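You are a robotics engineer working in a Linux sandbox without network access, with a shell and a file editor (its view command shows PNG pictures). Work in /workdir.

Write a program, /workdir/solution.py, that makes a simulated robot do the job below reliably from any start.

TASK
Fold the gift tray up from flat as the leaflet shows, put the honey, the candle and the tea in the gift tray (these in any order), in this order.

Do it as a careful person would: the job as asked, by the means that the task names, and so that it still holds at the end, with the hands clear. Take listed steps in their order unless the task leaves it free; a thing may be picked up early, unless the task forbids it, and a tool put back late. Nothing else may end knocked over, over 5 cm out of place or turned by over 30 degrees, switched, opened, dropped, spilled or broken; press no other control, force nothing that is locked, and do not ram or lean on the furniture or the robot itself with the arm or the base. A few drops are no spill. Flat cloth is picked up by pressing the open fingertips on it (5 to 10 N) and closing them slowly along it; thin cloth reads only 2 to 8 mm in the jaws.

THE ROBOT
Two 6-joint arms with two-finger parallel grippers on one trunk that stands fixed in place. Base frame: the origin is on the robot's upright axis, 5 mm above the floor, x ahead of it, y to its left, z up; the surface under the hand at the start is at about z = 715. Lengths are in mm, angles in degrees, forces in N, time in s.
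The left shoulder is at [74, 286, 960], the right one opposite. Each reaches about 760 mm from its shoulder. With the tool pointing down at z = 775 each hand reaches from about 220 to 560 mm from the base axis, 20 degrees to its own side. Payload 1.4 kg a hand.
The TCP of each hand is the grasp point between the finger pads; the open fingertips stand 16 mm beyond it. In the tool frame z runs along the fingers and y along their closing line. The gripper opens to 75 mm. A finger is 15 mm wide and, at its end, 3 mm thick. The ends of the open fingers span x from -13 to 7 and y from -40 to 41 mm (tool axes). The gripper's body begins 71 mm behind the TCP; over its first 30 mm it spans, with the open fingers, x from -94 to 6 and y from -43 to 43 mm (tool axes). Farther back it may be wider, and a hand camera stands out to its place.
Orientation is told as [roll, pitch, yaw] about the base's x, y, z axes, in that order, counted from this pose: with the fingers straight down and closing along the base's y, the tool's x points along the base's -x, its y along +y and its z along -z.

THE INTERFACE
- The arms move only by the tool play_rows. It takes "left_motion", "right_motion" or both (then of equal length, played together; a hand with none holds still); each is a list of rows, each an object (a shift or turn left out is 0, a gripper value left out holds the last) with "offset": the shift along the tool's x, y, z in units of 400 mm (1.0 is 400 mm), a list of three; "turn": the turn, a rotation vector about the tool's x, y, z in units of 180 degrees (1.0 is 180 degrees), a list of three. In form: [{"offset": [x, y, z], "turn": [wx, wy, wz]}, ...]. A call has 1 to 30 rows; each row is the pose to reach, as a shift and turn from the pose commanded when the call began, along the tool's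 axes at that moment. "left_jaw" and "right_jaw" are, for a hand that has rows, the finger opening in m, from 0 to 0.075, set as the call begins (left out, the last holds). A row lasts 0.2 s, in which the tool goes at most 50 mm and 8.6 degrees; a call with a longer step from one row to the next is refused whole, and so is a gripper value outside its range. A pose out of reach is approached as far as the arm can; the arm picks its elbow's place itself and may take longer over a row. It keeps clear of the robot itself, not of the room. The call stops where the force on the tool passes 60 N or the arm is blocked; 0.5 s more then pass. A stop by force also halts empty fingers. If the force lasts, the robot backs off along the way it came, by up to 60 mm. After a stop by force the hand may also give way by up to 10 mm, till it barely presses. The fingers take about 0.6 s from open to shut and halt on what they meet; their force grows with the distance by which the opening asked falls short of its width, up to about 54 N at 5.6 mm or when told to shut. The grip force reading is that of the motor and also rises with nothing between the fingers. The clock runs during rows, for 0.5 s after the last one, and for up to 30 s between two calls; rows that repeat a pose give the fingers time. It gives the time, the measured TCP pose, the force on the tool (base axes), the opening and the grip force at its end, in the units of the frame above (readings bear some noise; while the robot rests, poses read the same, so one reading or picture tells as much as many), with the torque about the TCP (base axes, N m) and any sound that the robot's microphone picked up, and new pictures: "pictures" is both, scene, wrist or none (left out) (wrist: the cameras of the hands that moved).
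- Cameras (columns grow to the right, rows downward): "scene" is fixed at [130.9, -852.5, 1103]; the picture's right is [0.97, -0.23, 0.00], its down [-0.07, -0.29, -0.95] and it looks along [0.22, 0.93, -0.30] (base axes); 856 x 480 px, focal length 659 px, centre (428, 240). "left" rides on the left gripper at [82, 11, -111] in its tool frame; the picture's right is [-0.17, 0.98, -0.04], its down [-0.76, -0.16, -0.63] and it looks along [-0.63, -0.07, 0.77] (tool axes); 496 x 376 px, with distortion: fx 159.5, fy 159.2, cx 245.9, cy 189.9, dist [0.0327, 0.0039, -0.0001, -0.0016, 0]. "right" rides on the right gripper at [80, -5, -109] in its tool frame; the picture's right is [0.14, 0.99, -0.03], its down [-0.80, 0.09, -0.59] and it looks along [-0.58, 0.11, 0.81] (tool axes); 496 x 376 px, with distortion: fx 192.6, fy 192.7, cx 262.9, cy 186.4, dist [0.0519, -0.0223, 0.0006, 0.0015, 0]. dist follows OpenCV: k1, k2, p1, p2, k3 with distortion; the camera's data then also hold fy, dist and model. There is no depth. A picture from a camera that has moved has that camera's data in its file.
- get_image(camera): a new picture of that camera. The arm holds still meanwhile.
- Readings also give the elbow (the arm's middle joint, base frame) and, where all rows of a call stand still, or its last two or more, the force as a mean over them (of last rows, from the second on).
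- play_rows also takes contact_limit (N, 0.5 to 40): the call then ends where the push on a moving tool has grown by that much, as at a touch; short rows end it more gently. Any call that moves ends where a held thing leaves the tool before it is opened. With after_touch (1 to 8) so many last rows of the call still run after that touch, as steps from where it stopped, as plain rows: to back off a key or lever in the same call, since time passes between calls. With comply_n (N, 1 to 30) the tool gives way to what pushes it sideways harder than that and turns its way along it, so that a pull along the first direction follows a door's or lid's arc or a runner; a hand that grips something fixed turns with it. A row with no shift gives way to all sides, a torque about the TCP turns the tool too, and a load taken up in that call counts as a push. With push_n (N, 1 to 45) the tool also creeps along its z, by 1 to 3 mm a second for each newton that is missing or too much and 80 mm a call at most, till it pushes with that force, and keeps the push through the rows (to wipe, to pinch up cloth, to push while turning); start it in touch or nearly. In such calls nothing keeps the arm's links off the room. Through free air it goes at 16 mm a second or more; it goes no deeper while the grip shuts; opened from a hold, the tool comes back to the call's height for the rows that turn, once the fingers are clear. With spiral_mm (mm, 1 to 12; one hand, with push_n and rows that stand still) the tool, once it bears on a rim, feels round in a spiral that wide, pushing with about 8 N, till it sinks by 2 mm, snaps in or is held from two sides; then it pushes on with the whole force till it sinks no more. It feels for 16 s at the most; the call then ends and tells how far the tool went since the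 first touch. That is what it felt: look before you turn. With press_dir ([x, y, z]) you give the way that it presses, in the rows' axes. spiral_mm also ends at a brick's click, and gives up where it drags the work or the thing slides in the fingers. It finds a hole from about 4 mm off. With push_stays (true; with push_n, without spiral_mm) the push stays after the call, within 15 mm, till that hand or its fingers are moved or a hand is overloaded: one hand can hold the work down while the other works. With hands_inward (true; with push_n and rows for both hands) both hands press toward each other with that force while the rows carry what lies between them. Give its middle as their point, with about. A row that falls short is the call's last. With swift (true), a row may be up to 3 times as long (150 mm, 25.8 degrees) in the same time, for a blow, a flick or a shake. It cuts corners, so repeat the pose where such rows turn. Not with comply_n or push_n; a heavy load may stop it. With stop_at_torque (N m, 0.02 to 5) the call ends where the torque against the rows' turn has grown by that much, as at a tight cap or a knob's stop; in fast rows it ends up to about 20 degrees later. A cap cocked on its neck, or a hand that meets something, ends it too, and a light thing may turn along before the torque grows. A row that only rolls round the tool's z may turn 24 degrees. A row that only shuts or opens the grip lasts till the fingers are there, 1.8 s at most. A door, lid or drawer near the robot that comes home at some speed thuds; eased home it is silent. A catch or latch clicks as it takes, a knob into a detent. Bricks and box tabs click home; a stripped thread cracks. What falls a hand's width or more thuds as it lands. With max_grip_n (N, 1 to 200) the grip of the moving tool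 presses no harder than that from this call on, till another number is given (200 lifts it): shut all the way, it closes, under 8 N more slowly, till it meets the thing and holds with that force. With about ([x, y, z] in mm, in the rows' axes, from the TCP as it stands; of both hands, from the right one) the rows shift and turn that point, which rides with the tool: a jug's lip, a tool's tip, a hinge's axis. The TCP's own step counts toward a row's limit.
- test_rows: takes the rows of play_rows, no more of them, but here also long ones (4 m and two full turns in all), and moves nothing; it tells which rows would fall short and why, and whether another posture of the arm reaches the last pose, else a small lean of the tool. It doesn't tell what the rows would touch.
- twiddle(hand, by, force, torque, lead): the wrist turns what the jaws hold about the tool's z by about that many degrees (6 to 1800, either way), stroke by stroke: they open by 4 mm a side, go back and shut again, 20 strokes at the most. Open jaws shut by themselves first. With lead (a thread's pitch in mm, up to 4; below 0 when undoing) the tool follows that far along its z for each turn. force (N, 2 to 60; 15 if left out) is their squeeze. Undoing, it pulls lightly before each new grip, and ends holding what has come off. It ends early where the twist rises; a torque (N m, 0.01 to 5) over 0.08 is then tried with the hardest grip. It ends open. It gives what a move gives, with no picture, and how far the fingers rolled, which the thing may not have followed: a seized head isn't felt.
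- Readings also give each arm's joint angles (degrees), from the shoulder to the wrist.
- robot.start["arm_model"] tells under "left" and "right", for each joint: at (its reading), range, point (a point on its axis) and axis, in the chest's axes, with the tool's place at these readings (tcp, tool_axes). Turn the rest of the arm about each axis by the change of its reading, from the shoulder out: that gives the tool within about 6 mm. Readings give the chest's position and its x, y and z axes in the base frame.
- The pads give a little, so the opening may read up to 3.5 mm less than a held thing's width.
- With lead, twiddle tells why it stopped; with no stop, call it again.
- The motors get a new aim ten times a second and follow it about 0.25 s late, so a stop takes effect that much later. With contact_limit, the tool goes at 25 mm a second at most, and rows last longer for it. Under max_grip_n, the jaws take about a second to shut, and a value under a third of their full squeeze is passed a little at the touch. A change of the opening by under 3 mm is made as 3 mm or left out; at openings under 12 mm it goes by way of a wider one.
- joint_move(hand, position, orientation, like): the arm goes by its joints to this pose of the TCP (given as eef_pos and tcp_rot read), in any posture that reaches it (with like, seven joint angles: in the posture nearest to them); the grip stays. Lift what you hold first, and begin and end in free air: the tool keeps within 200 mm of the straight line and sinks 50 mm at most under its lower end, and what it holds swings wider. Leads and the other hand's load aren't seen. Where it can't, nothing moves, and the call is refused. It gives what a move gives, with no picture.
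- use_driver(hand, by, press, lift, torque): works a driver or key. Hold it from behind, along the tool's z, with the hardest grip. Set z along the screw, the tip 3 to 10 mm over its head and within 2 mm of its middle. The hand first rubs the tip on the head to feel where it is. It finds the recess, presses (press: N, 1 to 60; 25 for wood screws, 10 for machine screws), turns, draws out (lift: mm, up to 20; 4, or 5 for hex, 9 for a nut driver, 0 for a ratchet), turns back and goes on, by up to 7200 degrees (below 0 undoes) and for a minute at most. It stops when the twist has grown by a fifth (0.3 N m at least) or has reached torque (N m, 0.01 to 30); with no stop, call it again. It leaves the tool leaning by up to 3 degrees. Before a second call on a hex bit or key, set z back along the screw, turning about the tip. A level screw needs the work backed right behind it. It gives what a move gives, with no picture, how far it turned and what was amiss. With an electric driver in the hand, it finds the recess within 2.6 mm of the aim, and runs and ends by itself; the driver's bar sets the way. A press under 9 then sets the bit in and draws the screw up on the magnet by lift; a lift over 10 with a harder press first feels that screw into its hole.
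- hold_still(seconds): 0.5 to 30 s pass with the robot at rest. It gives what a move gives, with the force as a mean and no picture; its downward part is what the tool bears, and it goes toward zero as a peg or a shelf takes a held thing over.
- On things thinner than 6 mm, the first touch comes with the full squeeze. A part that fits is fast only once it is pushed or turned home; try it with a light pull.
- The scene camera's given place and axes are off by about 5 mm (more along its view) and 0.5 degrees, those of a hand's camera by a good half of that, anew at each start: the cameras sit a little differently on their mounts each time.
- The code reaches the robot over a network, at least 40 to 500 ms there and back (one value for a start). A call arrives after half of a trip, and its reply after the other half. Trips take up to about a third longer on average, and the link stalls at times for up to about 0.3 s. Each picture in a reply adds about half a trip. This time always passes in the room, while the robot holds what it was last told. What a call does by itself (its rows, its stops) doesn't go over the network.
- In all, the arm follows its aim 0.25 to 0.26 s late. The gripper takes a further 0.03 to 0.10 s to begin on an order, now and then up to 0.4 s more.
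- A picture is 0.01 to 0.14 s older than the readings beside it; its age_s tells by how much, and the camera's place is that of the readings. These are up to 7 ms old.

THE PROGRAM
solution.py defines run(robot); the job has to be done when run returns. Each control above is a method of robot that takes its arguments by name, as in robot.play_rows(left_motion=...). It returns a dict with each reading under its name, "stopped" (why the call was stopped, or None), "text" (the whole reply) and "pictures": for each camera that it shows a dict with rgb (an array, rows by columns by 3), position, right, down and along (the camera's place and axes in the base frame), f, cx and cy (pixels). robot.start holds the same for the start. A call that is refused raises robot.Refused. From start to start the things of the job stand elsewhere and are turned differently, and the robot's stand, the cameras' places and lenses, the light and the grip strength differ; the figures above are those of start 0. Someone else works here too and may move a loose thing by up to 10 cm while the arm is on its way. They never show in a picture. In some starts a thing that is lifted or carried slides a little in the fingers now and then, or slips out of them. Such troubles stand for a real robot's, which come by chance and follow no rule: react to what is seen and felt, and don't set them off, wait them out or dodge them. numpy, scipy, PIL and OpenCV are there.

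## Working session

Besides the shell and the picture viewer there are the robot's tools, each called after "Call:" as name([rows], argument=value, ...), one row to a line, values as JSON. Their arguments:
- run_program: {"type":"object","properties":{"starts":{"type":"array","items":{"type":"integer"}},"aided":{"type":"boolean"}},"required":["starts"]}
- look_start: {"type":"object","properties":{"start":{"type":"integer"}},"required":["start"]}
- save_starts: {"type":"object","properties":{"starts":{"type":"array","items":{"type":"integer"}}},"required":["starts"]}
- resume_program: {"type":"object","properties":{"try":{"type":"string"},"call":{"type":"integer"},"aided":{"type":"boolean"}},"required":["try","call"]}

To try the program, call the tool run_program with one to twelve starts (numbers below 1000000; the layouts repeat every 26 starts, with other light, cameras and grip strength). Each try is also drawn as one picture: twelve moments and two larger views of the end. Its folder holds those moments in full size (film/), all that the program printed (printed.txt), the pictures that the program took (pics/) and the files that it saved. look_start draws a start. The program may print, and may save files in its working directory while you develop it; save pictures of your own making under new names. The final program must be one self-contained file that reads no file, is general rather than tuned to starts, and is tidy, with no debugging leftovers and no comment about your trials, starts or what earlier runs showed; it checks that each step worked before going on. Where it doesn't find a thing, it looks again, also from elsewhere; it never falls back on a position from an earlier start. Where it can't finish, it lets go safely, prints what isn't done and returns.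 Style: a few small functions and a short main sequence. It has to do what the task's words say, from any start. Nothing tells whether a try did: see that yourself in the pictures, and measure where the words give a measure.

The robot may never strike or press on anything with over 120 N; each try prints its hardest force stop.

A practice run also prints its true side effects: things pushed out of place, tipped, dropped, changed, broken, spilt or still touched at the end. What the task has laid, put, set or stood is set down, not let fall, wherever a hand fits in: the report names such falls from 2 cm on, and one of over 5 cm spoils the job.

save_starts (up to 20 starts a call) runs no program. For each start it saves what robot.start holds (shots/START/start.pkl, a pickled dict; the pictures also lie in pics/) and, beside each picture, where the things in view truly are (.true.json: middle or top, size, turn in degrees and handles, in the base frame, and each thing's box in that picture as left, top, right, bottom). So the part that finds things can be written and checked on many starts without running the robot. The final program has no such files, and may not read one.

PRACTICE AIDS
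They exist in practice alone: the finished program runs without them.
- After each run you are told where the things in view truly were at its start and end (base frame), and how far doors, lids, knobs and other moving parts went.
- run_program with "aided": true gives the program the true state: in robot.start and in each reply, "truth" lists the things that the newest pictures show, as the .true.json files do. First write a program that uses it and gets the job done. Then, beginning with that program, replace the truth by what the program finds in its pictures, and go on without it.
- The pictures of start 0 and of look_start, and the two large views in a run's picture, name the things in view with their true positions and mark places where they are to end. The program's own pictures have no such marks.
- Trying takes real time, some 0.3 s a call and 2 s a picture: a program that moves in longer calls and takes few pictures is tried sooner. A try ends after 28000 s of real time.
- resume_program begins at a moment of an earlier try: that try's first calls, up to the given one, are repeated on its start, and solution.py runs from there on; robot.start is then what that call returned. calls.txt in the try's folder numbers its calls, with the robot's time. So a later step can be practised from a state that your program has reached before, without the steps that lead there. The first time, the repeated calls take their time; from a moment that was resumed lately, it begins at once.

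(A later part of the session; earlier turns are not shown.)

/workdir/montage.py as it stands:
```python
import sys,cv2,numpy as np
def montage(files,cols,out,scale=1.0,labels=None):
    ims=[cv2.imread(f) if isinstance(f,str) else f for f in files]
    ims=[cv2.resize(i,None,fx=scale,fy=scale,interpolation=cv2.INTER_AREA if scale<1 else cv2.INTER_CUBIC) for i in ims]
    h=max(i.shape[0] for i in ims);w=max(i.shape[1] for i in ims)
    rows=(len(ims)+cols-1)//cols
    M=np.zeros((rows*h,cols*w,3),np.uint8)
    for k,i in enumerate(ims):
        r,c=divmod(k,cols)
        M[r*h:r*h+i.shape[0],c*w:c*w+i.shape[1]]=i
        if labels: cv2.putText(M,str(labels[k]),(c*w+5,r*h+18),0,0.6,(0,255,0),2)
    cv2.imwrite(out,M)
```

View /workdir/m1.png

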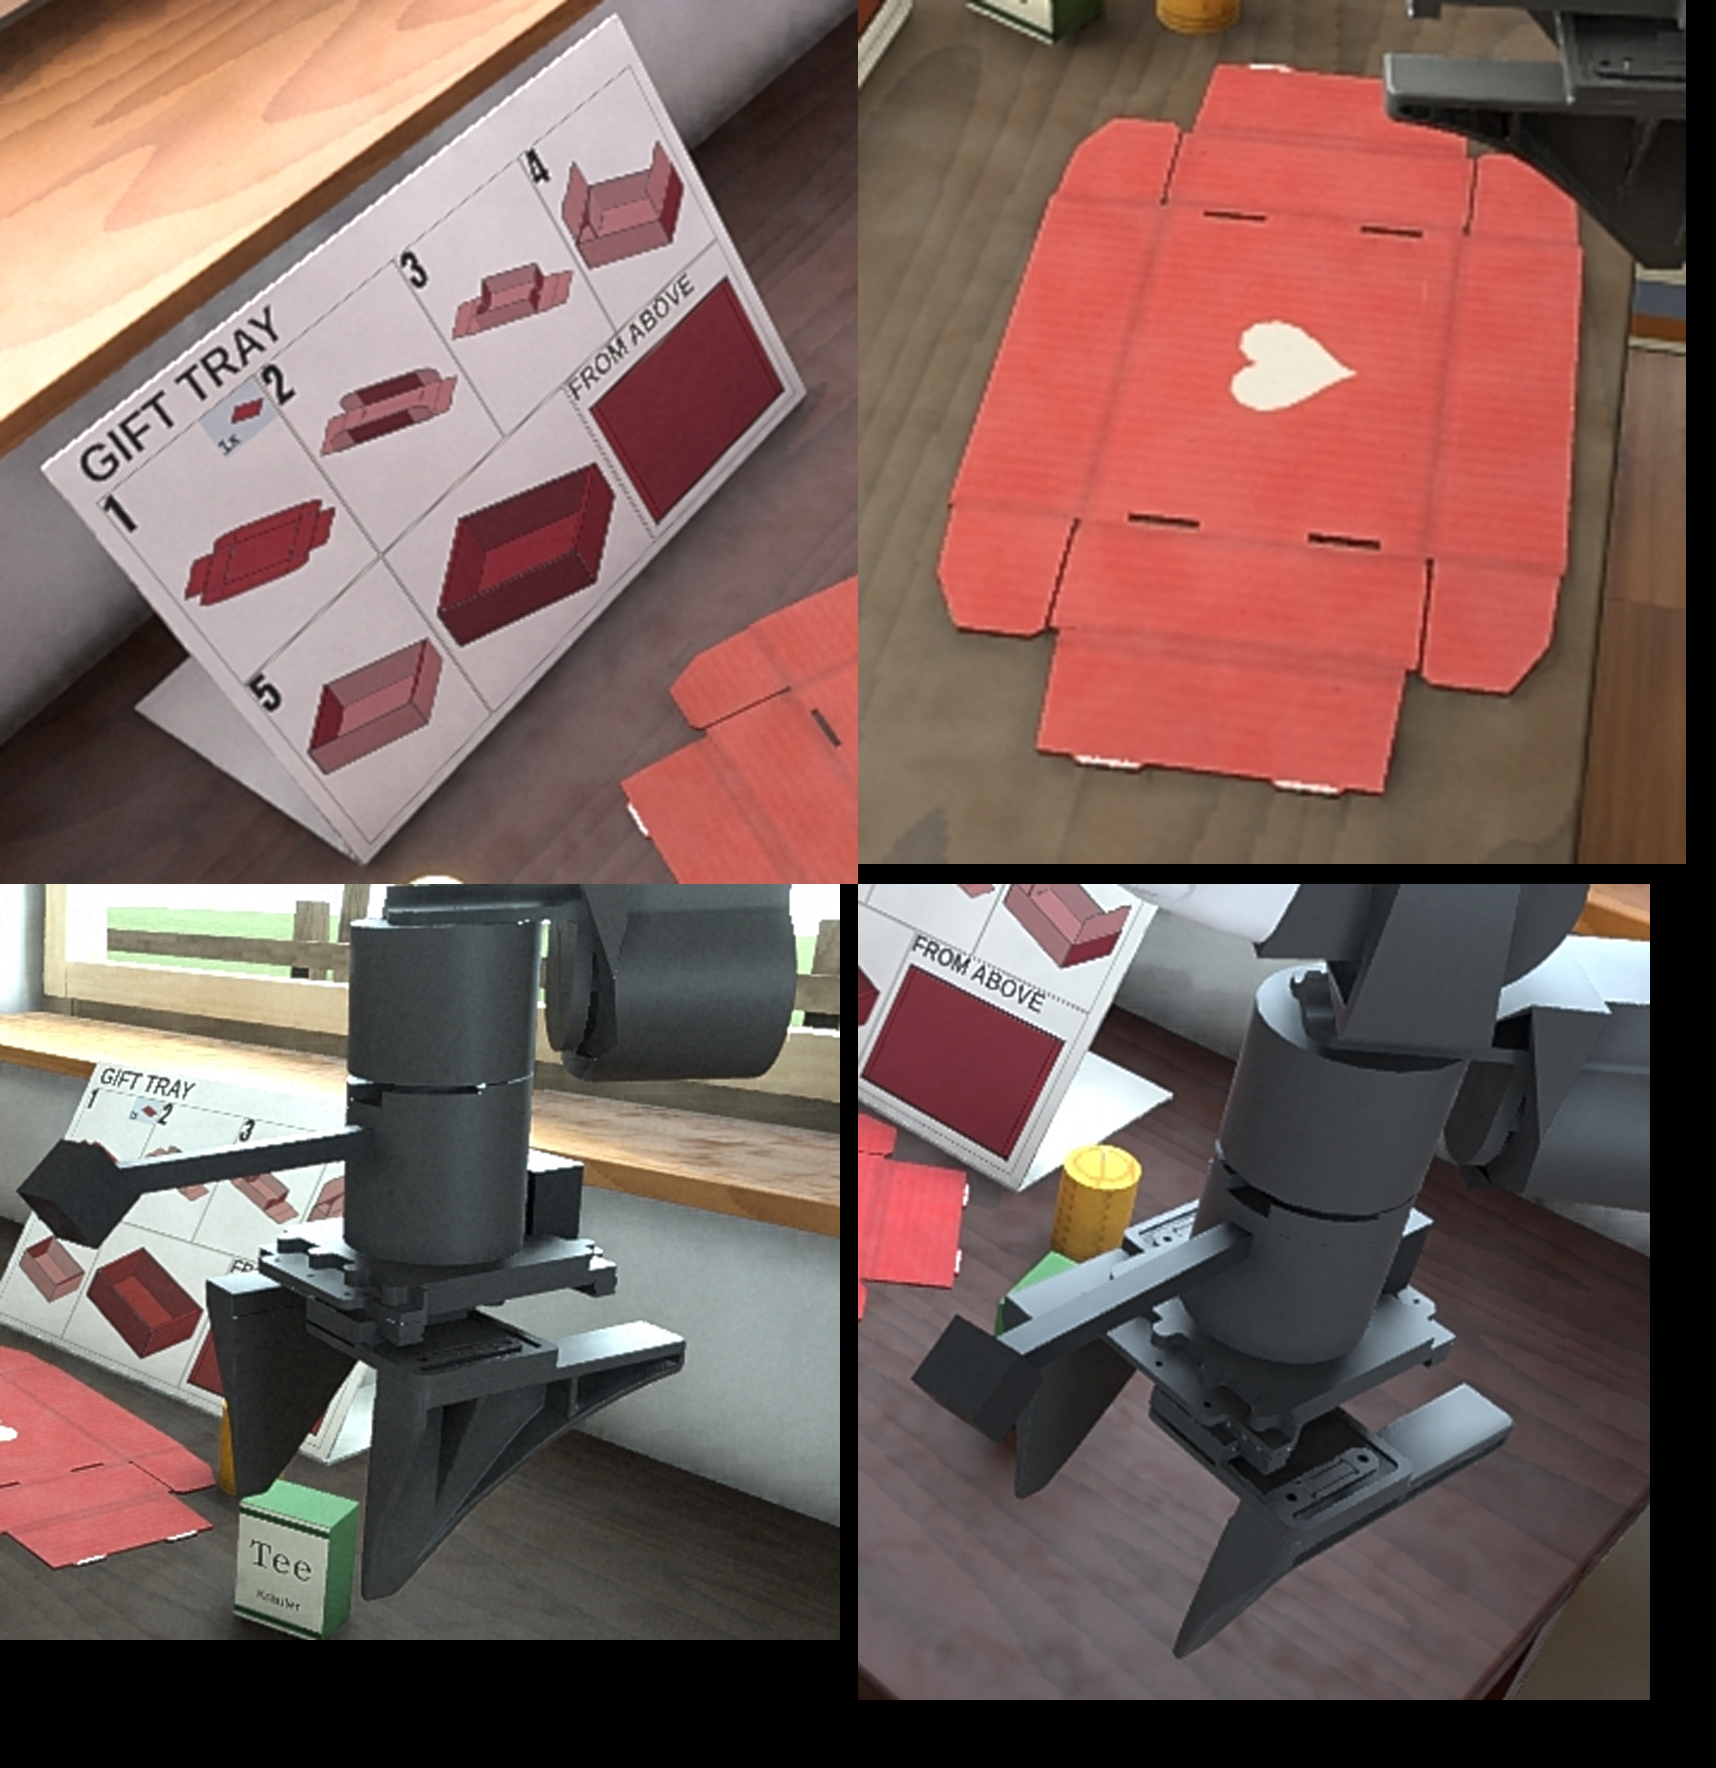

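```bash
cd /workdir && python3 -c "
import numpy,scipy,cv2,PIL;print(numpy.__version__,scipy.__version__,cv2.__version__,PIL.__version__)
import importlib.metadata as m;print([d.name for d in m.distributions()])
"; which gcc g++ cc; cat > geo0.py <<'E'
import json,numpy as np,collections,pickle
acc=collections.defaultdict(list)
for i in range(26):
    T={}
    for c in ['scene','left','right']:
        for t in json.load(open(f'shots/{i}/pics/000_{c}.true.json'))['things']: T[t['name']]=t
    d=pickle.load(open(f'shots/{i}/start.pkl','rb'))
    print(i,d['left_eef_pos'],d['left_tcp_rot'],d['right_eef_pos'],d['right_tcp_rot'],[ (p['f'],p['rgb'].shape[:2]) for p in d['pictures'].values()])
    c=np.array(T['gift tray']['centre'])
    if 'gift tray left wall top' not in T or 'gift tray right wall top' not in T: continue
    u=np.array(T['gift tray left wall top']['pivot'])-T['gift tray right wall top']['pivot'];u/=np.linalg.norm(u)
    v=np.cross(u,[0,0,1]);R=np.array([v,u,[0,0,1]])
    for n,t in T.items():
        if 'pivot' in t:
            acc[n,'pivot'].append(R@(t['pivot']-c));acc[n,'centre'].append(R@(t['centre']-c))
            if 'handles' in t: acc[n,'h'].append(R@(t['handles'][0]-c))
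    acc['th','x'].append([T['gift tray']['foot_top_z'][1]-T['gift tray']['foot_top_z'][0]])
for k in sorted(acc): print(k,np.mean(acc[k],0).round(1))
E
python3 geo0.py; python3 -c "
from montage import *
montage([f'shots/{i}/pics/000_{c}.png' for i in [1,2,5,10,14,18] for c in ['left','right']],4,'m1.png',0.9)"
```

```text
2.3.5 1.16.1 4.12.0 12.3.0
['opencv-python-headless', 'PyOpenGL', 'scipy', 'pillow', 'fsspec', 'numpy', 'absl-py', 'glfw', 'mujoco', 'etils', 'typing_extensions', 'importlib_resources', 'zipp']
0 [264.2, 58.7, 957.6] [-0.6, 0.1, -0.8] [303.5, -250.8, 947.8] [0.5, 0.3, 0.3] [(659.4, (480, 856)), (192.6, (376, 496)), (159.5, (376, 496))]
1 [268.9, 31.3, 970.2] [-0.6, 0.3, -0.8] [384.9, -251.2, 943.0] [-0.9, 0.9, 0.5] [(659.4, (480, 856)), (162.9, (376, 496)), (151.2, (376, 496))]
2 [266.1, 45.4, 939.7] [-0.7, 0.3, -0.7] [314.9, -237.1, 987.9] [0.7, 0.2, 0.3] [(659.4, (480, 856)), (196.4, (376, 496)), (176.6, (376, 496))]
3 [354.0, 173.8, 938.1] [0.3, -0.2, -0.7] [320.7, -80.3, 937.9] [0.1, 0.1, 1.1] [(659.4, (480, 856)), (175.4, (376, 496)), (165.5, (376, 496))]
4 [330.6, 216.4, 929.5] [0.5, -0.1, -0.4] [319.7, -85.5, 930.1] [0.4, 0.3, 0.9] [(659.4, (480, 856)), (176.7, (376, 496)), (201.9, (376, 496))]
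5 [346.5, 187.9, 941.2] [0.0, 0.1, -0.6] [355.5, -486.6, 942.0] [-0.5, -0.5, -0.5] [(489.4, (480, 856)), (182.9, (376, 496)), (161.3, (376, 496))]
6 [360.0, 156.2, 938.5] [-0.6, 0.3, -0.5] [259.8, -71.7, 970.3] [0.4, 0.4, 0.7] [(659.4, (480, 856)), (169.4, (376, 496)), (170.4, (376, 496))]
7 [340.5, 199.3, 945.1] [0.2, 0.1, -0.4] [352.5, -493.1, 944.7] [-0.8, -0.1, -0.7] [(659.4, (480, 856)), (198.9, (376, 496)), (144.5, (376, 496))]
8 [350.9, 172.1, 939.0] [0.7, 1.1, -0.5] [311.2, -117.5, 972.9] [-0.1, 0.1, 0.7] [(659.4, (480, 856)), (188.6, (376, 496)), (195.5, (376, 496))]
9 [314.7, 104.1, 934.7] [-0.5, 0.2, -0.8] [362.0, -152.1, 934.6] [0.6, 0.2, 0.5] [(573.1, (480, 856)), (146.3, (376, 496)), (168.4, (376, 496))]
10 [365.5, 311.0, 935.2] [-0.5, 0.0, -0.2] [302.8, -387.7, 961.9] [-0.2, 0.9, -0.6] [(524.8, (480, 856)), (178.9, (376, 496)), (177.8, (376, 496))]
11 [271.5, 22.4, 938.6] [-0.3, -0.7, -0.8] [272.1, -286.1, 993.1] [0.5, 0.0, 0.2] [(659.4, (480, 856)), (149.5, (376, 496)), (147.6, (376, 496))]
12 [305.2, 135.0, 967.2] [0.3, -0.3, -0.6] [306.8, -127.8, 976.7] [0.5, 0.5, 0.6] [(659.4, (480, 856)), (149.6, (376, 496)), (185.2, (376, 496))]
13 [272.5, 0.8, 970.2] [-0.2, -0.7, -0.8] [395.0, -346.9, 936.7] [0.2, 0.1, 0.9] [(548.2, (480, 856)), (159.5, (376, 496)), (159.9, (376, 496))]
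14 [271.0, 20.8, 976.9] [-0.1, -0.4, -0.7] [271.0, -286.3, 995.4] [0.7, 0.0, 0.3] [(659.4, (480, 856)), (163.8, (376, 496)), (186.7, (376, 496))]
15 [366.1, 144.7, 927.8] [0.3, -0.1, -0.6] [243.9, -477.1, 1009.3] [-0.3, -0.1, -0.7] [(553.4, (480, 856)), (201.8, (376, 496)), (163.2, (376, 496))]
16 [273.0, -7.7, 967.6] [-0.1, -0.6, -0.7] [310.2, -341.9, 1010.6] [0.7, -0.1, 1.0] [(407.4, (480, 856)), (164.4, (376, 496)), (150.4, (376, 496))]
17 [322.1, 296.8, 970.1] [0.0, -0.1, -0.3] [388.4, -423.0, 933.5] [-0.3, 0.0, -0.8] [(659.4, (480, 856)), (163.9, (376, 496)), (169.9, (376, 496))]
18 [272.1, 9.7, 935.3] [0.0, -0.5, -0.7] [202.7, -620.3, 954.4] [-0.6, -0.2, -0.7] [(573.9, (480, 856)), (190.1, (376, 496)), (177.9, (376, 496))]
19 [332.3, 274.0, 969.6] [0.0, 0.1, 0.0] [267.8, -50.1, 980.1] [-0.5, -0.3, 0.8] [(659.4, (480, 856)), (153.8, (376, 496)), (151.6, (376, 496))]
20 [270.8, 34.6, 930.0] [0.0, -0.6, -0.8] [321.4, -228.8, 1000.3] [0.3, 0.1, 0.3] [(659.4, (480, 856)), (172.4, (376, 496)), (155.6, (376, 496))]
21 [317.4, 101.9, 941.8] [-0.2, 0.0, -0.4] [389.8, -214.2, 941.0] [0.2, 0.1, 0.4] [(659.4, (480, 856)), (154.1, (376, 496)), (161.1, (376, 496))]
22 [371.0, 127.0, 928.9] [-0.5, 0.2, -0.7] [304.5, -547.5, 959.0] [-0.6, -0.5, -0.6] [(659.4, (480, 856)), (185.9, (376, 496)), (172.0, (376, 496))]
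23 [270.4, -17.3, 940.5] [-0.6, -0.1, -0.7] [243.8, -307.9, 1001.4] [0.5, -0.1, 0.9] [(659.4, (480, 856)), (170.1, (376, 496)), (145.8, (376, 496))]
24 [319.7, 92.3, 948.5] [-0.1, -0.2, -0.7] [330.2, -264.7, 1014.3] [0.7, 0.0, 0.2] [(493.8, (480, 856)), (170.8, (376, 496)), (215.8, (376, 496))]
25 [265.8, 61.4, 992.0] [0.0, -0.3, -0.8] [309.0, -244.4, 994.0] [0.5, 0.3, 0.3] [(624.5, (480, 856)), (177.2, (376, 496)), (156.9, (376, 496))]
('gift tray back wall', 'centre') [93.2 -0.   0. ]
('gift tray back wall', 'pivot') [66.5 -0.1  0. ]
('gift tray front wall', 'centre') [-93.1   0.    0. ]
('gift tray front wall', 'pivot') [-66.4  -0.1   0. ]
('gift tray left back ear', 'centre') [ 91.8 129.5   0. ]
('gift tray left back ear', 'h') [ 87.8 154.4   0. ]
('gift tray left back ear', 'pivot') [93.7 99.8  0. ]
('gift tray left front ear', 'centre') [-91.7 129.6   0. ]
('gift tray left front ear', 'h') [-87.5 154.4   0. ]
('gift tray left front ear', 'pivot') [-93.6 100.    0. ]
('gift tray left inner wall', 'centre') [  0.  189.4   0. ]
('gift tray left inner wall', 'h') [1.000e-01 2.075e+02 0.000e+00]
('gift tray left inner wall', 'pivot') [ -0.  163.3   0. ]
('gift tray left outer wall', 'centre') [1.000e-01 1.302e+02 0.000e+00]
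('gift tray left outer wall', 'pivot') [1.000e-01 1.034e+02 0.000e+00]
('gift tray left wall top', 'centre') [ -0.  159.8   0. ]
('gift tray left wall top', 'pivot') [ -0.  156.4   0. ]
('gift tray right back ear', 'centre') [  92.  -129.5    0. ]
('gift tray right back ear', 'h') [  87.9 -154.6    0. ]
('gift tray right back ear', 'pivot') [ 93.8 -99.9   0. ]
('gift tray right front ear', 'centre') [ -91.7 -129.4    0. ]
('gift tray right front ear', 'h') [ -87.6 -154.3    0. ]
('gift tray right front ear', 'pivot') [-93.7 -99.8   0. ]
('gift tray right inner wall', 'centre') [-1.000e-01 -1.891e+02  0.000e+00]
('gift tray right inner wall', 'h') [ 1.000e-01 -2.073e+02  0.000e+00]
('gift tray right inner wall', 'pivot') [ 1.000e-01 -1.631e+02  0.000e+00]
('gift tray right outer wall', 'centre') [  -0. -130.    0.]
('gift tray right outer wall', 'pivot') [ 1.000e-01 -1.033e+02  0.000e+00]
('gift tray right wall top', 'centre') [   0.  -159.8    0. ]
('gift tray right wall top', 'pivot') [  -0.  -156.2    0. ]
('th', 'x') [3.]which: no gcc in (/usr/local/sbin:/usr/local/bin:/usr/sbin:/usr/bin:/sbin:/bin)
which: no g++ in (/usr/local/sbin:/usr/local/bin:/usr/sbin:/usr/bin:/sbin:/bin)
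which: no cc in (/usr/local/sbin:/usr/local/bin:/usr/sbin:/usr/bin:/sbin:/bin)
```

View /workdir/m1.png

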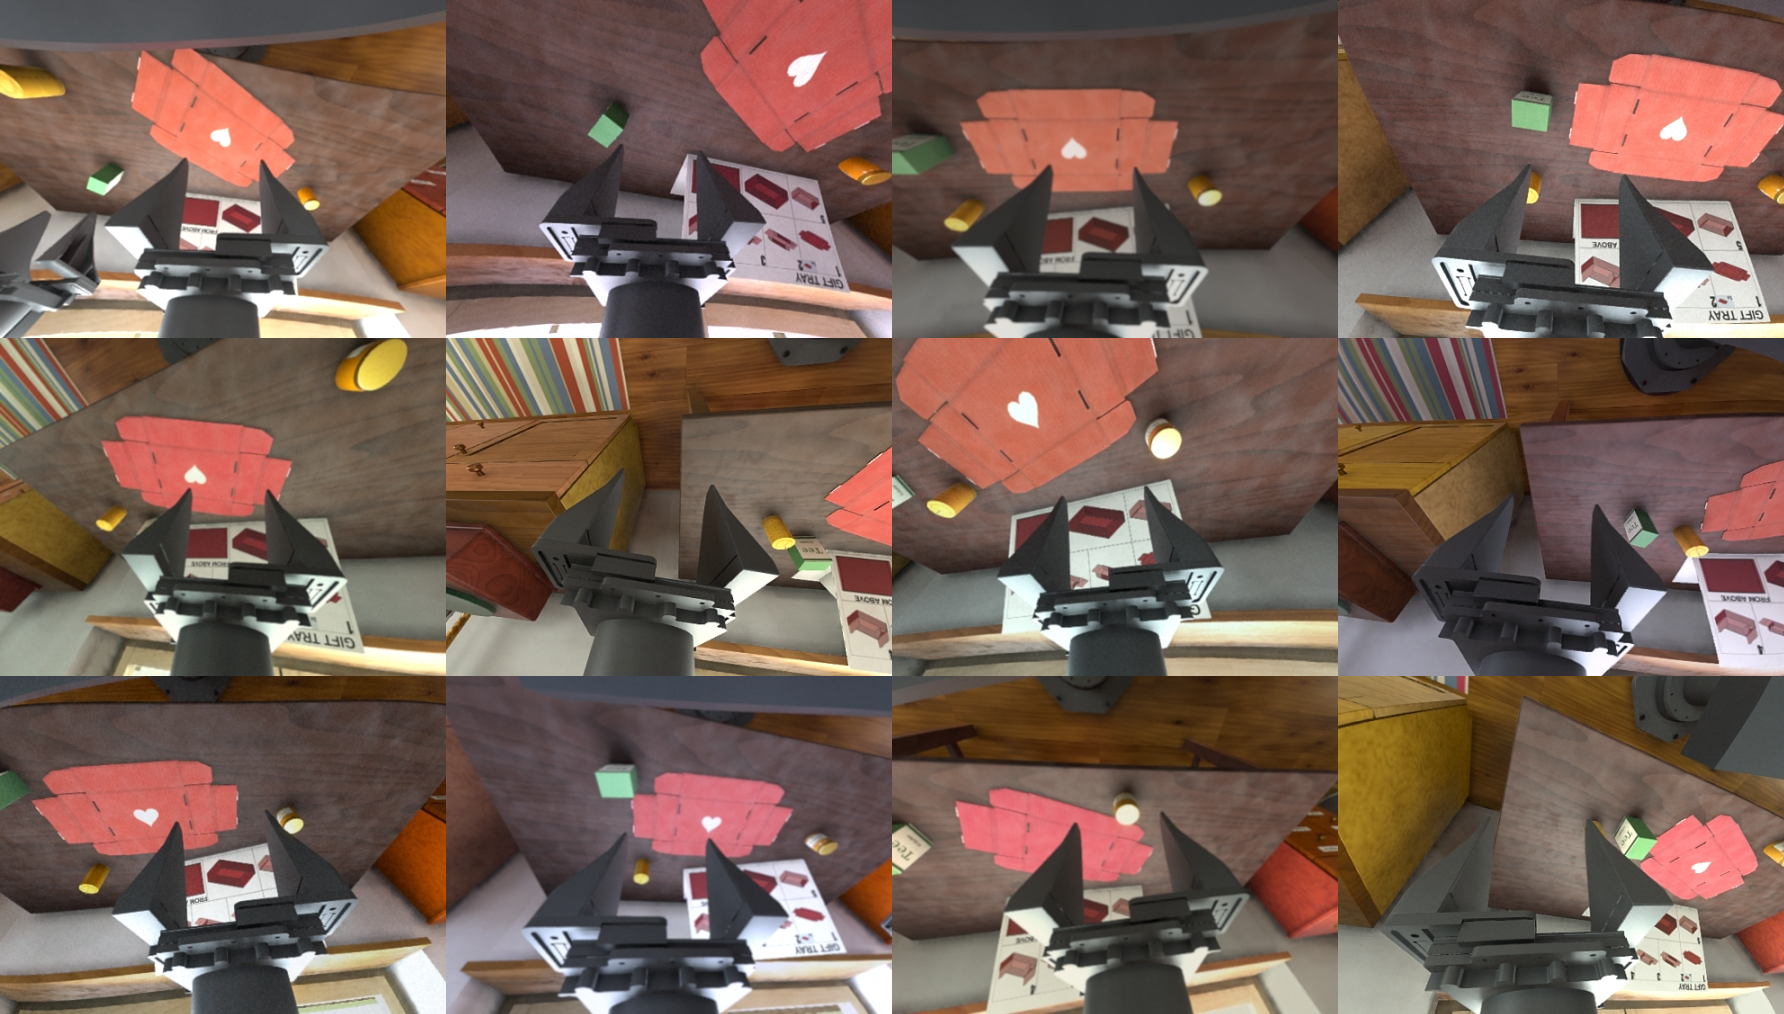

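```bash
mkdir -p /workdir/dev && cd /workdir && cat > dev/lib0.py <<'E'
import numpy as np, cv2, pickle
from scipy.spatial.transform import Rotation as Rot
np.set_printoptions(precision=1, suppress=True, linewidth=200)
DOWN = np.diag([-1.0, 1.0, -1.0])
def rot(axis, deg):
    if isinstance(axis, str): axis = np.eye(3)['xyz'.index(axis)]
    axis = np.asarray(axis, float)
    return Rot.from_rotvec(axis / np.linalg.norm(axis) * np.radians(deg)).as_matrix()
def pose(p=(0, 0, 0), R=np.eye(3)):
    T = np.eye(4); T[:3, :3] = R; T[:3, 3] = p; return T
inv = np.linalg.inv
def rv(R): return np.degrees(Rot.from_matrix(R[:3, :3]).as_rotvec())
def blend(A, B, s):
    return pose(A[:3, 3] * (1 - s) + B[:3, 3] * s, A[:3, :3] @ Rot.from_rotvec(np.radians(rv(inv(A) @ B)) * s).as_matrix())
class Rig:
    def __init__(s, robot):
        s.robot = robot; s.last = robot.start; s.log = [robot.start]
        s.cmd = {h: s.read(h) for h in ('left', 'right')}
        s.truth = {}; s.note(robot.start)
    def note(s, r):
        for t in r.get('truth') or []: s.truth[t['name'].replace('gift tray ', '')] = t
    def read(s, h, r=None):
        r = r or s.last
        return pose(r[h + '_eef_pos'], Rot.from_euler('xyz', r[h + '_tcp_rot'], degrees=True).as_matrix() @ DOWN)
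    def move(s, paths, step=30, turn=8, jaw={}, pictures=None, **kw):
        paths = {h: [s.cmd[h]] + (p if isinstance(p, list) else [p]) for h, p in paths.items()}
        rows = {h: [] for h in paths}
        for k in range(1, max(len(p) for p in paths.values())):
            seg = {h: (p[min(k - 1, len(p) - 1)], p[min(k, len(p) - 1)]) for h, p in paths.items()}
            n = max(1, *(int(np.ceil(max(np.linalg.norm(a[:3, 3] - b[:3, 3]) / step, np.linalg.norm(rv(inv(a) @ b)) / turn))) for a, b in seg.values()))
            for h, (a, b) in seg.items(): rows[h] += [blend(a, b, (i + 1) / n) for i in range(n)]
        N = len(rows[h])
        for i in range(0, N, 30):
            args = dict(kw)
            for h in rows:
                rel = [inv(s.cmd[h]) @ T for T in rows[h][i:i + 30]]
                args[h + '_motion'] = [dict(offset=(T[:3, 3] / 400).tolist(), turn=(rv(T) / 180).tolist()) for T in rel]
                if h in jaw: args[h + '_jaw'] = jaw[h] / 1000
            if pictures and i + 30 >= N: args['pictures'] = pictures
            s.last = s.robot.play_rows(**args); s.note(s.last)
            for h in rows: s.cmd[h] = rows[h][i:i + 30][-1]
            s.last['cmd'] = dict(s.cmd); s.log.append(s.last)
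            if s.last['stopped']: print('STOPPED', s.last['stopped']); break
        return s.last
    def look(s, c):
        r = s.robot.get_image(camera=c); s.note(r); r['cmd'] = dict(s.cmd); s.log.append(r); return r
    def show(s, h, tag=''):
        M = s.read(h); C = s.cmd[h]
        print(tag, h[0], 't%.1f' % s.last['time'], 'at', M[:3, 3], 'err', M[:3, 3] - C[:3, 3], rv(M @ inv(C)), 'F', np.array(s.last[h + '_force']), 'w', s.last[h + '_gripper_width'], 'q', np.array(s.last[h + '_joint angles'])[[0,1,3,4,5,6]].round())
    def save(s):
        pickle.dump(s.log, open('log.pkl', 'wb'))
E
cat > dev/e1.py <<'E'
def run(robot):
    g = Rig(robot)
    print([a for a in dir(robot) if not a.startswith('_')])
    print(list(robot.start.keys()), list(g.truth))
    for h in ('left','right'): g.show(h,'start')
    g.move({h: g.cmd[h] for h in g.cmd}, jaw={'left':0})
    print(g.last['text'])
    for h in ('left','right'): g.show(h,'still')
    for p in [(400,0,900),(400,0,850),(400,50,850),(350,50,850),(350,0,850),(350,0,800),(350,0,770)]:
        g.move({'left':pose(p,DOWN)}, pictures='wrist'); g.show('left')
    r=g.look('right'); print(r.keys(), r['text'])
    for z in range(765,720,-4):
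        g.move({'left':pose((350,0,z),DOWN)}); g.show('left')
    g.look('scene'); g.look('left')
    for z in range(728,775,6):
        g.move({'left':pose((350,0,z),DOWN)}); g.show('left')
    for y in [2,4,6,8,10,12,10,8,6,4,2,0,-2,-4,0]:
        g.move({'left':pose((350,y,770),DOWN)}); g.show('left')
    g.move({'left':pose((350,0,720),DOWN)}, step=5, contact_limit=5); g.show('left'); print(g.last['text'])
    g.cmd['left']=g.read('left')
    g.move({'left':g.cmd['left']}); g.show('left')
    g.move({'left':pose((350,0,800),DOWN)}); g.show('left')
    r=robot.test_rows(left_motion=[dict(offset=[-1,0,0])]); print(r)
    g.save()
E
cat dev/lib0.py dev/e1.py > solution.py
```

```text
(no output)
```

Call:
run_program(starts=[2], aided=true)

```text
start 2: the program ran to its end; ended at 51 s after 50 calls; force stops 0; side effects: none; picture: runs/003_start2/film.png
truly, at the start (base frame, mm): gift tray middle [343.0, -14.0, 728.0], turned -92.0 degrees; honey middle [445.0, 285.0, 755.0], turned 118.0 degrees; gift tray inside top [347.0, -14.0, 729.0], turned -92.0 degrees; candle middle [506.0, -313.0, 760.0], turned -24.0 degrees; tea middle [322.0, -303.0, 766.0], turned -93.0 degrees; gift tray front wall middle [250.0, -11.0, 728.0], turned to 0.0 degrees (shut 90.0, open 0.0); gift tray left front ear middle [255.0, 118.0, 728.0], turned to 0.0 degrees (shut 90.0, open 0.0); gift tray left outer wall middle [347.0, 116.0, 728.0], turned to 0.0 degrees (shut 90.0, open 0.0); gift tray left wall top middle [347.0, 146.0, 728.0], turned to 0.0 degrees (shut 90.0, open 0.0); gift tray left inner wall middle [348.0, 175.0, 728.0], turned to 0.0 degrees (shut 90.0, open 0.0); gift tray right inner wall middle [338.0, -203.0, 728.0], turned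 to 0.0 degrees (shut 90.0, open 0.0); gift tray right wall top middle [339.0, -174.0, 728.0], turned to 0.0 degrees (shut 90.0, open 0.0); gift tray back wall middle [436.0, -17.0, 728.0], turned to 0.0 degrees (shut 90.0, open 0.0); gift tray left back ear middle [438.0, 113.0, 728.0], turned to 0.0 degrees (shut 90.0, open 0.0); gift tray right outer wall middle [339.0, -144.0, 728.0], turned to 0.0 degrees (shut 90.0, open 0.0); gift tray right front ear middle [248.0, -141.0, 728.0], turned to 0.0 degrees (shut 90.0, open 0.0)
truly, at the end (base frame, mm): gift tray middle [343.0, -14.0, 728.0], turned -92.0 degrees; honey middle [445.0, 285.0, 755.0], turned 118.0 degrees; gift tray inside top [347.0, -14.0, 729.0], turned -92.0 degrees; candle middle [506.0, -313.0, 760.0], turned -24.0 degrees; tea middle [322.0, -303.0, 766.0], turned -93.0 degrees; gift tray back wall middle [436.0, -17.0, 728.0], turned to 0.0 degrees (shut 90.0, open 0.0); gift tray front wall middle [250.0, -11.0, 728.0], turned to -0.0 degrees (shut 90.0, open 0.0); gift tray left outer wall middle [347.0, 116.0, 728.0], turned to 0.0 degrees (shut 90.0, open 0.0); gift tray left wall top middle [347.0, 146.0, 728.0], turned to -0.0 degrees (shut 90.0, open 0.0); gift tray left back ear middle [438.0, 113.0, 728.0], turned to 0.0 degrees (shut 90.0, open 0.0); gift tray left front ear middle [255.0, 118.0, 728.0], turned to 0.0 degrees (shut 90.0, open 0.0); gift tray right outer wall middle [339.0, -144.0, 728.0], turned to 0.0 degrees (shut 90.0, open 0.0); gift tray left inner wall middle [348.0, 175.0, 728.0], turned to -0.0 degrees (shut 90.0, open 0.0); gift tray right back ear middle [431.0, -146.0, 728.0], turned to 0.0 degrees (shut 90.0, open 0.0); gift tray right front ear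 middle [248.0, -141.0, 728.0], turned to 0.0 degrees (shut 90.0, open 0.0); gift tray right wall top middle [339.0, -174.0, 728.0], turned to -0.0 degrees (shut 90.0, open 0.0)
truly, parts that move: gift tray front wall turns from 90 (shut) to 0 (open) degrees: 0 at the start, 0 to 0 on the way, -0 at the end; gift tray left front ear turns from 90 (shut) to 0 (open) degrees: 0 at the start, 0 to 0 on the way, 0 at the end; gift tray left outer wall turns from 90 (shut) to 0 (open) degrees: 0 at the start, 0 to 0 on the way, 0 at the end; gift tray left wall top turns from 90 (shut) to 0 (open) degrees: 0 at the start, 0 to 0 on the way, -0 at the end; gift tray left inner wall turns from 90 (shut) to 0 (open) degrees: 0 at the start, 0 to 0 on the way, -0 at the end; gift tray right inner wall turns from 90 (shut) to 0 (open) degrees: 0 at the start, 0 to 0 on the way, 0 at the end; gift tray right wall top turns from 90 (shut) to 0 (open) degrees: 0 at the start, 0 to 0 on the way, -0 at the end; gift tray back wall turns from 90 (shut) to 0 (open) degrees: 0 at the start, 0 to 0 on the way, 0 at the end
'centre': [506.0, -313.0, 760.0], 'size': [48.0, 48.0, 68.0], 'yaw': -24.0, 'tilt': 0, 'foot_top_z': [726.0, 795.0]}, {'name': 'tea', 'centre': [322.0, -303.0, 766.0], 'size': [59.0, 43.0, 79.0], 'yaw': -93.0, 'tilt': 0, 'foot_top_z': [726.0, 805.0]}, {'name': 'gift tray back wall', 'centre': [436.0, -17.0, 728.0], 'moves': 'turns', 'axis': [-0.03, -1.0, 0.0], 'pivot': [409.0, -16.0, 728.0], 'now': 0.0, 'shut_open': [90.0, 0.0]}, {'name': 'gift tray front wall', 'centre': [250.0, -11.0, 728.0], 'moves': 'turns', 'axis': [0.03, 1.0, 0.0], 'pivot': [276.0, -12.0, 728.0], 'now': -0.0, 'shut_open': [90.0, 0.0]}, {'name': 'gift tray left outer wall', 'centre': [347.0, 116.0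, 728.0], 'moves': 'turns', 'axis': [1.0, -0.03, 0.0], 'pivot': [346.0, 89.0, 728.0], 'now': 0.0, 'shut_open': [90.0, 0.0]}, {'name': 'gift tray left wall top', 'centre': [347.0, 146.0, 728.0], 'moves': 'turns', 'axis': [1.0, -0.03, 0.0], 'pivot': [347.0, 142.0, 728.0], 'now': -0.0, 'shut_open': [90.0, 0.0]}, {'name': 'gift tray left back ear', 'centre': [438.0, 113.0, 728.0], 'handles': [[435.0, 138.0, 728.0]], 'moves': 'turns', 'axis': [1.0, -0.03, 0.0], 'pivot': [439.0, 83.0, 728.0], 'now': 0.0, 'shut_open': [90.0, 0.0]}, {'name': 'gift tray left front ear', 'centre': [255.0, 118.0, 728.0], 'handles': [[259.0, 143.0, 728.0]], 'moves': 'turns', 'axis': [1.0, -0.03, 0.0], 'pivot': [252.0, 88.0, 728.0], 'now': 0.0, 'shut_open': [90.0, 0.0]}, {'name': 'gift tray right outer wall', 'centre': [339.0, -144.0, 728.0], 'moves': 'turns', 'axis': [-1.0, 0.03, 0.0], 'pivot': [340.0, -117.0, 728.0], 'now': 0.0, 'shut_open': [90.0, 0.0]}, {'name': 'gift tray left inner wall', 'centre': [348.0, 175.0, 728.0], 'handles': [[349.0, 193.0, 728.0]], 'moves': 'turns', 'axis': [1.0, -0.03, 0.0], 'pivot': [347.0, 149.0, 728.0], 'now': -0.0, 'shut_open': [90.0, 0.0]}, {'name': 'gift tray right back ear', 'centre': [431.0, -146.0, 728.0], 'handles': [[426.0, -171.0, 728.0]], 'moves': 'turns', 'axis': [-1.0, 0.03, 0.0], 'pivot': [434.0, -116.0, 728.0], 'now': 0.0, 'shut_open': [90.0, 0.0]}, {'name': 'gift tray right front ear', 'centre': [248.0, -141.0, 728.0], 'handles': [[251.0, -166.0, 728.0]], 'moves': 'turns', 'axis': [-1.0, 0.03, 0.0], 'pivot': [246.0, -111.0, 728.0], 'now': 0.0, 'shut_open': [90.0, 0.0]}, {'name': 'gift tray right wall top', 'centre': [339.0, -174.0, 728.0], 'moves': 'turns', 'axis': [-1.0, 0.03, 0.0], 'pivot': [339.0, -170.0, 728.0], 'now': -0.0, 'shut_open': [90.0, 0.0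]}], 'pictures': {}}
```

```bash
cd /workdir; ls runs/003_start2 runs/003_start2/*/ | head -70; cut -c1-420 runs/003_start2/printed.txt; head -5 runs/003_start2/calls.txt | cut -c1-300
```

```text
runs/003_start2:
calls.txt
film
film.png
log.pkl
pics
printed.txt
solution.py

runs/003_start2/film/:
00_0s.png
01_6s.png
02_11s.png
03_16s.png
04_22s.png
05_23s.png
06_29s.png
07_34s.png
08_40s.png
09_46s.png
10_51s.png
11_51s.png

runs/003_start2/pics/:
000_left.json
000_left.png
000_right.json
000_right.png
000_scene.json
000_scene.png
002_left.json
002_left.png
003_left.json
003_left.png
004_left.json
004_left.png
006_left.json
006_left.png
007_left.json
007_left.png
008_left.json
008_left.png
009_left.json
009_left.png
011_right.json
011_right.png
026_scene.json
026_scene.png
027_left.json
027_left.png
['Refused', 'start']
['stopped', 'text', 'time', 'left_eef_pos', 'left_tcp_rot', 'left_force', 'left_torque', 'left_gripper_width', 'left_gripper_force', 'left_joint angles', 'left_elbow', 'right_eef_pos', 'right_tcp_rot', 'right_force', 'right_torque', 'right_gripper_width', 'right_gripper_force', 'right_joint angles', 'right_elbow', 'chest position', 'chest axes', 'truth', 'pictures', 'arm_model'] ['gift tray', 'honey', 'inside', 'cand
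start l t0.0 at [266.1  45.4 939.7] err [0. 0. 0.] [-0. -0.  0.] F [ 0.2 -0.2  0.3] w 75.0 q [45. 19. 92. 69. 89. 45.]
start r t0.0 at [ 314.9 -237.1  987.9] err [0. 0. 0.] [-0. -0. -0.] F [-0.1 -0.3 -0.5] w 75.0 q [12.  7. 95. 78. 89. 11.]
time: 1.4
left_eef_pos: [265.9, 45.2, 939.7]
left_tcp_rot: [-0.7, 0.3, -0.7]
left_force: [-0.2, 1.0, -1.1]
left_mean force: [0.11, -0.01, 0.12]
left_torque: [-0.01, -0.01, -0.02]
left_gripper_width: 0.0
left_gripper_force: 41.9
left_joint angles: [45.3, 18.9, 0.0, 91.7, 69.1, 89.3, 44.6]
left_elbow: [133.9, 224.8, 1210.0]
right_eef_pos: [315.0, -237.2, 987.9]
right_tcp_rot: [0.7, 0.2, 0.2]
right_force: [0.2, 0.4, 0.1]
right_mean force: [-0.01, 0.05, 0.23]
right_torque: [0.02, 0.04, 0.0]
right_gripper_width: 75.0
right_gripper_force: 0.1
right_joint angles: [11.5, 7.3, 0.0, 95.0, 77.7, 89.3, 11.3]
right_elbow: [113.2, -289.1, 1222.0]
left joints allow a turn about the tool's z of: [170.0, -70.0]
right joints allow a turn about the tool's z of: [110.0, -140.0]
chest position: [0.1, 0.0, 959.8]
chest axes: [[1.0, 0.0, 0.0], [0.0, 1.0, 0.0], [0.0, 0.0, 1.0]]
still l t1.4 at [265.9  45.2 939.7] err [-0.2 -0.2  0. ] [-0. -0.  0.] F [-0.2  1.  -1.1] w 0.0 q [45. 19. 92. 69. 89. 45.]
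still r t1.4 at [ 315.  -237.2  987.9] err [ 0.1 -0.1  0. ] [ 0.  -0.  -0.1] F [0.2 0.4 0.1] w 75.0 q [12.  7. 95. 78. 89. 11.]
 l t3.3 at [402.9  -5.9 903.2] err [ 2.9 -5.9  3.2] [-1.3 -1.1  0.2] F [-7.1  4.7 -2. ] w 0.0 q [38. 55. 42. 82. 90. 38.]
 l t4.5 at [396.   -1.2 853.5] err [-4.  -1.2  3.5] [0.3 1.1 0.1] F [ 1.7 -2.1  1. ] w 0.0 q [38. 56. 52. 74. 90. 38.]
 l t5.8 at [396.   51.4 843.9] err [-4.   1.4 -6.1] [0.9 1.9 0.9] F [ 3.8 -1.9  1.2] w 0.0 q [33. 48. 68. 66. 90. 34.]
 l t7.1 at [345.   55.6 844.7] err [-5.   5.6 -5.3] [ 1.   2.  -0.7] F [ 2.7 -2.1  0.7] w 0.0 q [36. 38. 86. 59. 90. 36.]
 l t8.4 at [352.4  -0.1 854.5] err [ 2.4 -0.1  4.5] [-1.4 -0.9 -0.9] F [-3.2  3.1  0.2] w 0.0 q [42. 43. 74. 61. 90. 41.]
 l t9.8 at [351.3  -0.7 808.8] err [ 1.3 -0.7  8.8] [-0.5  0.1 -0.4] F [ 0.7 -0.8  1.8] w 0.0 q [42. 47. 78. 55. 90. 41.]
 l t10.8 at [350.8  -0.7 779.7] err [ 0.8 -0.7  9.7] [-0.4  0.2 -0.3] F [0.  0.5 0.3] w 0.0 q [42. 50. 79. 50. 90. 42.]
dict_keys(['stopped', 'text', 'taken', 'truth', 'pictures', 'cmd']) taken
 l t12.3 at [354.1  -3.9 776.9] err [ 4.1 -3.9 11.9] [-1.1 -0.6 -0.3] F [-1.1 -0.3  1.4] w 0.0 q [42. 50. 80. 49. 90. 42.]
 l t13.2 at [354.1  -4.5 772.1] err [ 4.1 -4.5 11.1] [-1.1 -0.6 -0.4] F [-0.2  0.   0.8] w 0.0 q [42. 51. 80. 48. 90. 42.]
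 l t14.2 at [354.4  -5.  769.2] err [ 4.4 -5.  12.2] [-1.2 -0.7 -0.4] F [0.1 1.7 0.8] w 0.0 q [42. 51. 80. 48. 90. 42.]
 l t15.2 at [354.9  -5.3 765.2] err [ 4.9 -5.3 12.2] [-1.2 -0.7 -0.4] F [0.7 0.4 1.8] w 0.0 q [42. 52. 80. 47. 90. 42.]
 l t16.2 at [354.9  -4.9 761.4] err [ 4.9 -4.9 12.4] [-1.3 -0.7 -0.3] F [-0.2  1.1  0.8] w 0.0 q [42. 52. 80. 46. 90. 42.]
 l t17.1 at [354.8  -4.7 757.4] err [ 4.8 -4.7 12.4] [-1.2 -0.7 -0.3] F [-0.4  0.4  1.1] w 0.0 q [42. 53. 80. 46. 90. 42.]
 l t18.1 at [354.5  -4.6 752.5] err [ 4.5 -4.6 11.5] [-1.2 -0.6 -0.3] F [-0.2  0.7  0.1] w 0.0 q [42. 53. 80. 45. 90. 42.]
 l t19.1 at [354.2  -4.6 748.3] err [ 4.2 -4.6 11.3] [-1.1 -0.6 -0.3] F [-1.   0.1  0.9] w 0.0 q [42. 54. 80. 45. 90. 42.]
 l t20.0 at [355.2  -5.3 747.7] err [ 5.2 -5.3 14.7] [-1.3 -0.8 -0.3] F [0.3 0.3 2.8] w 0.0 q [42. 54. 80. 44. 90. 42.]
 l t21.0 at [355.   -5.4 747.4] err [ 5.  -5.4 18.4] [-1.3 -0.8 -0.3] F [0.7 0.7 5.8] w 0.0 q [42. 54. 80. 44. 90. 42.]
 l t22.0 at [355.   -5.3 747. ] err [ 5.  -5.3 22. ] [-1.3 -0.8 -0.3] F [-0.9  1.6  6.9] w 0.0 q [42. 54. 80. 44. 90. 42.]
 l t22.9 at [354.9  -5.3 746.7] err [ 4.9 -5.3 25.7] [-1.3 -0.7 -0.3] F [-1.7  2.5  9. ] w 0.0 q [42. 54. 80. 44. 90. 42.]
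 l t24.7 at [355.1  -5.3 747.1] err [ 5.1 -5.3 19.1] [-1.3 -0.8 -0.3] F [0.1 0.9 8.4] w 0.0 q [42. 54. 80. 44. 90. 42.]
 l t25.6 at [355.1  -5.4 747.6] err [ 5.1 -5.4 13.6] [-1.3 -0.8 -0.3] F [ 1.4 -0.8  6.6] w 0.0 q [42. 54. 80. 44. 90. 42.]
 l t26.6 at [355.3  -5.  748. ] err [ 5.3 -5.   8. ] [-1.2 -0.7 -0.3] F [ 0.9 -0.7  5.1] w 0.0 q [42. 54. 80. 44. 90. 42.]
 l t27.5 at [354.7  -4.4 748.4] err [ 4.7 -4.4  2.4] [-1.2 -0.6 -0.3] F [ 0.9 -0.4  3.8] w 0.0 q [42. 54. 80. 45. 90. 42.]
 l t28.5 at [354.4  -4.1 748.9] err [ 4.4 -4.1 -3.1] [-1.1 -0.6 -0.3] F [ 2.1 -1.9  1.7] w 0.0 q [42. 54. 80. 45. 90. 42.]
 l t29.5 at [350.7  -0.8 749.9] err [ 0.7 -0.8 -8.1] [-0.3  0.4 -0.3] F [ 1.4 -2.  -1.3] w 0.0 q [42. 54. 80. 46. 90. 42.]
 l t30.4 at [347.1   1.9 752.6] err [ -2.9   1.9 -11.4] [ 0.4  1.1 -0.3] F [ 1.8 -2.2 -2. ] w 0.0 q [42. 53. 80. 48. 90. 42.]
 l t31.4 at [345.6   3.8 756.6] err [ -4.4   3.8 -13.4] [ 0.8  1.5 -0.3] F [ 0.  -0.5 -1.6] w 0.0 q [42. 53. 80. 48. 90. 42.]
 l t32.4 at [346.5   4.  758.7] err [ -3.5   2.  -11.3] [ 0.6  1.4 -0.2] F [ 1.8 -1.5 -1.3] w 0.0 q [42. 52. 80. 49. 90. 42.]
 l t33.3 at [347.2   3.9 760.7] err [-2.8 -0.1 -9.3] [ 0.5  1.2 -0.2] F [ 3.2 -3.2 -1.7] w 0.0 q [42. 52. 80. 48. 90. 41.]
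 l t34.3 at [346.2   5.  761.5] err [-3.8 -1.  -8.5] [ 0.5  1.3 -0.2] F [ 3.1 -3.3 -1. ] w 0.0 q [42. 52. 81. 48. 90. 41.]
 l t35.2 at [344.8   6.6 761.4] err [-5.2 -1.4 -8.6] [ 0.7  1.4 -0.2] F [ 2.6 -3.  -1.3] w 0.0 q [42. 52. 81. 48. 90. 41.]
 l t36.2 at [345.5   8.8 761.3] err [-4.5 -1.2 -8.7] [0.7 1.4 0.1] F [ 2.6 -3.5 -0.8] w 0.0 q [41. 51. 82. 48. 90. 41.]
 l t37.1 at [344.9  10.6 761.1] err [-5.1 -1.4 -8.9] [0.7 1.5 0.1] F [ 3.2 -4.  -1.6] w 0.0 q [41. 51. 82. 48. 90. 41.]
 l t38.1 at [344.9  11.1 760.8] err [-5.1  1.1 -9.2] [0.8 1.5 0.1] F [ 2.1 -2.  -1.6] w 0.0 q [41. 51. 82. 48. 90. 41.]
 l t39.0 at [344.5  11.  760.8] err [-5.5  3.  -9.2] [0.8 1.5 0.1] F [ 0.2 -1.  -1.8] w 0.0 q [41. 51. 82. 48. 90. 41.]
 l t40.0 at [344.6  10.4 761.1] err [-5.4  4.4 -8.9] [ 0.8  1.5 -0. ] F [-1.4  0.8 -0.5] w 0.0 q [41. 51. 82. 48. 90. 41.]
 l t41.0 at [346.8   7.1 763.4] err [-3.2  3.1 -6.6] [ 0.4  1.1 -0.1] F [-0.3  0.3 -0.5] w 0.0 q [41. 51. 82. 48. 90. 41.]
 l t42.0 at [347.    6.6 764. ] err [-3.   4.6 -6. ] [ 0.3  1.  -0.1] F [-0.7  1.4 -0.8] w 0.0 q [41. 51. 81. 48. 90. 41.]
 l t42.9 at [348.6   4.6 765.7] err [-1.4  4.6 -4.3] [ 0.1  0.8 -0.2] F [-1.3  1.  -0.6] w 0.0 q [42. 51. 81. 48. 90. 41.]
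 l t43.9 at [349.8   2.3 767.9] err [-0.2  4.3 -2.1] [-0.1  0.6 -0.1] F [-1.7  2.6  0. ] w 0.0 q [42. 51. 80. 49. 90. 42.]
 l t44.9 at [349.7  -0.5 769.3] err [-0.3  3.5 -0.7] [-0.2  0.4 -0.1] F [-2.5  2.   0. ] w 0.0 q [42. 51. 80. 49. 90. 42.]
 l t45.9 at [350.5  -0.8 770. ] err [ 0.5 -0.8  0. ] [-0.3  0.3 -0.1] F [ 0.9 -1.9  0.9] w 0.0 q [42. 51. 80. 49. 90. 42.]
STOPPED stopped in row 10 (left hand): the force on the tool changed by as much as was asked; the commanded pose now lies on the row's line, as far along as the tool got
 l t48.7 at [354.2  -4.5 748.4] err [ 4.2 -4.5 28.4] [-1.2 -0.6 -0. ] F [ 1.2 -0.5  3.4] w 0.0 q [42. 54. 81. 45. 90. 42.]
time: 48.7
left_eef_pos: [354.2, -4.5, 748.4]
left_tcp_rot: [-1.2, -0.6, 0.0]
left_force: [1.2, -0.5, 3.4]
left_torque: [0.05, 0.06, 0.02]
left_gripper_width: 0.0
left_gripper_force: 41.5
left_joint angles: [41.8, 53.6, 0.0, 80.6, 44.6, 89.5, 41.8]
left_elbow: [232.9, 145.0, 1117.0]
right_eef_pos: [315.0, -237.2, 987.9]
right_tcp_rot: [0.7, 0.2, 0.2]
right_force: [-0.8, 0.0, 0.1]
right_torque: [0.01, -0.01, 0.02]
right_gripper_width: 75.0
right_gripper_force: 0.0
right_joint angles: [11.5, 7.3, 0.0, 95.0, 77.7, 89.3, 11.3]
right_elbow: [113.2, -289.1, 1222.0]
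left joints allow a turn about the tool's z of: [160.0, -70.0]
chest position: [0.1, 0.0, 959.8]
chest axes: [[1.0, 0.0, 0.0], [0.0, 1.0, 0.0], [0.0, 0.0, 1.0]]
stopped in row 10 (left hand): the force on the tool changed by as much as was asked; the commanded pose now lies on the row's line, as far along as the tool got
 l t49.6 at [354.2  -4.5 748.4] err [0. 0. 0.] [ 0. -0. -0.] F [-0.4 -0.3  2. ] w 0.0 q [42. 54. 81. 45. 90. 42.]
 l t50.8 at [347.5   1.9 788.2] err [ -2.5   1.9 -11.8] [ 0.1  0.7 -0.1] F [-0.8  0.1 -0.4] w 0.0 q [42. 49. 80. 52. 90. 42.]
{'stopped': None, 'text': 'left hand would fall short: row 1 (row 1: joint 4 at its end (1 is at the shoulder); short by 298.0 mm and 0.0 degrees; no clear posture reaches the last pose from here)', 'left hand would fall short': 'row 1 (row 1: joint 4 at its end (1 is at the shoulder); short by 298.0 mm and 0.0 degrees; no clear posture reaches the last pose from here)', 'truth': [{'name': 'gift tray', 'centre': [343
1 1.4 s play_rows
2 3.3 s play_rows
3 4.5 s play_rows
4 5.8 s play_rows
5 7.1 s play_rows
```

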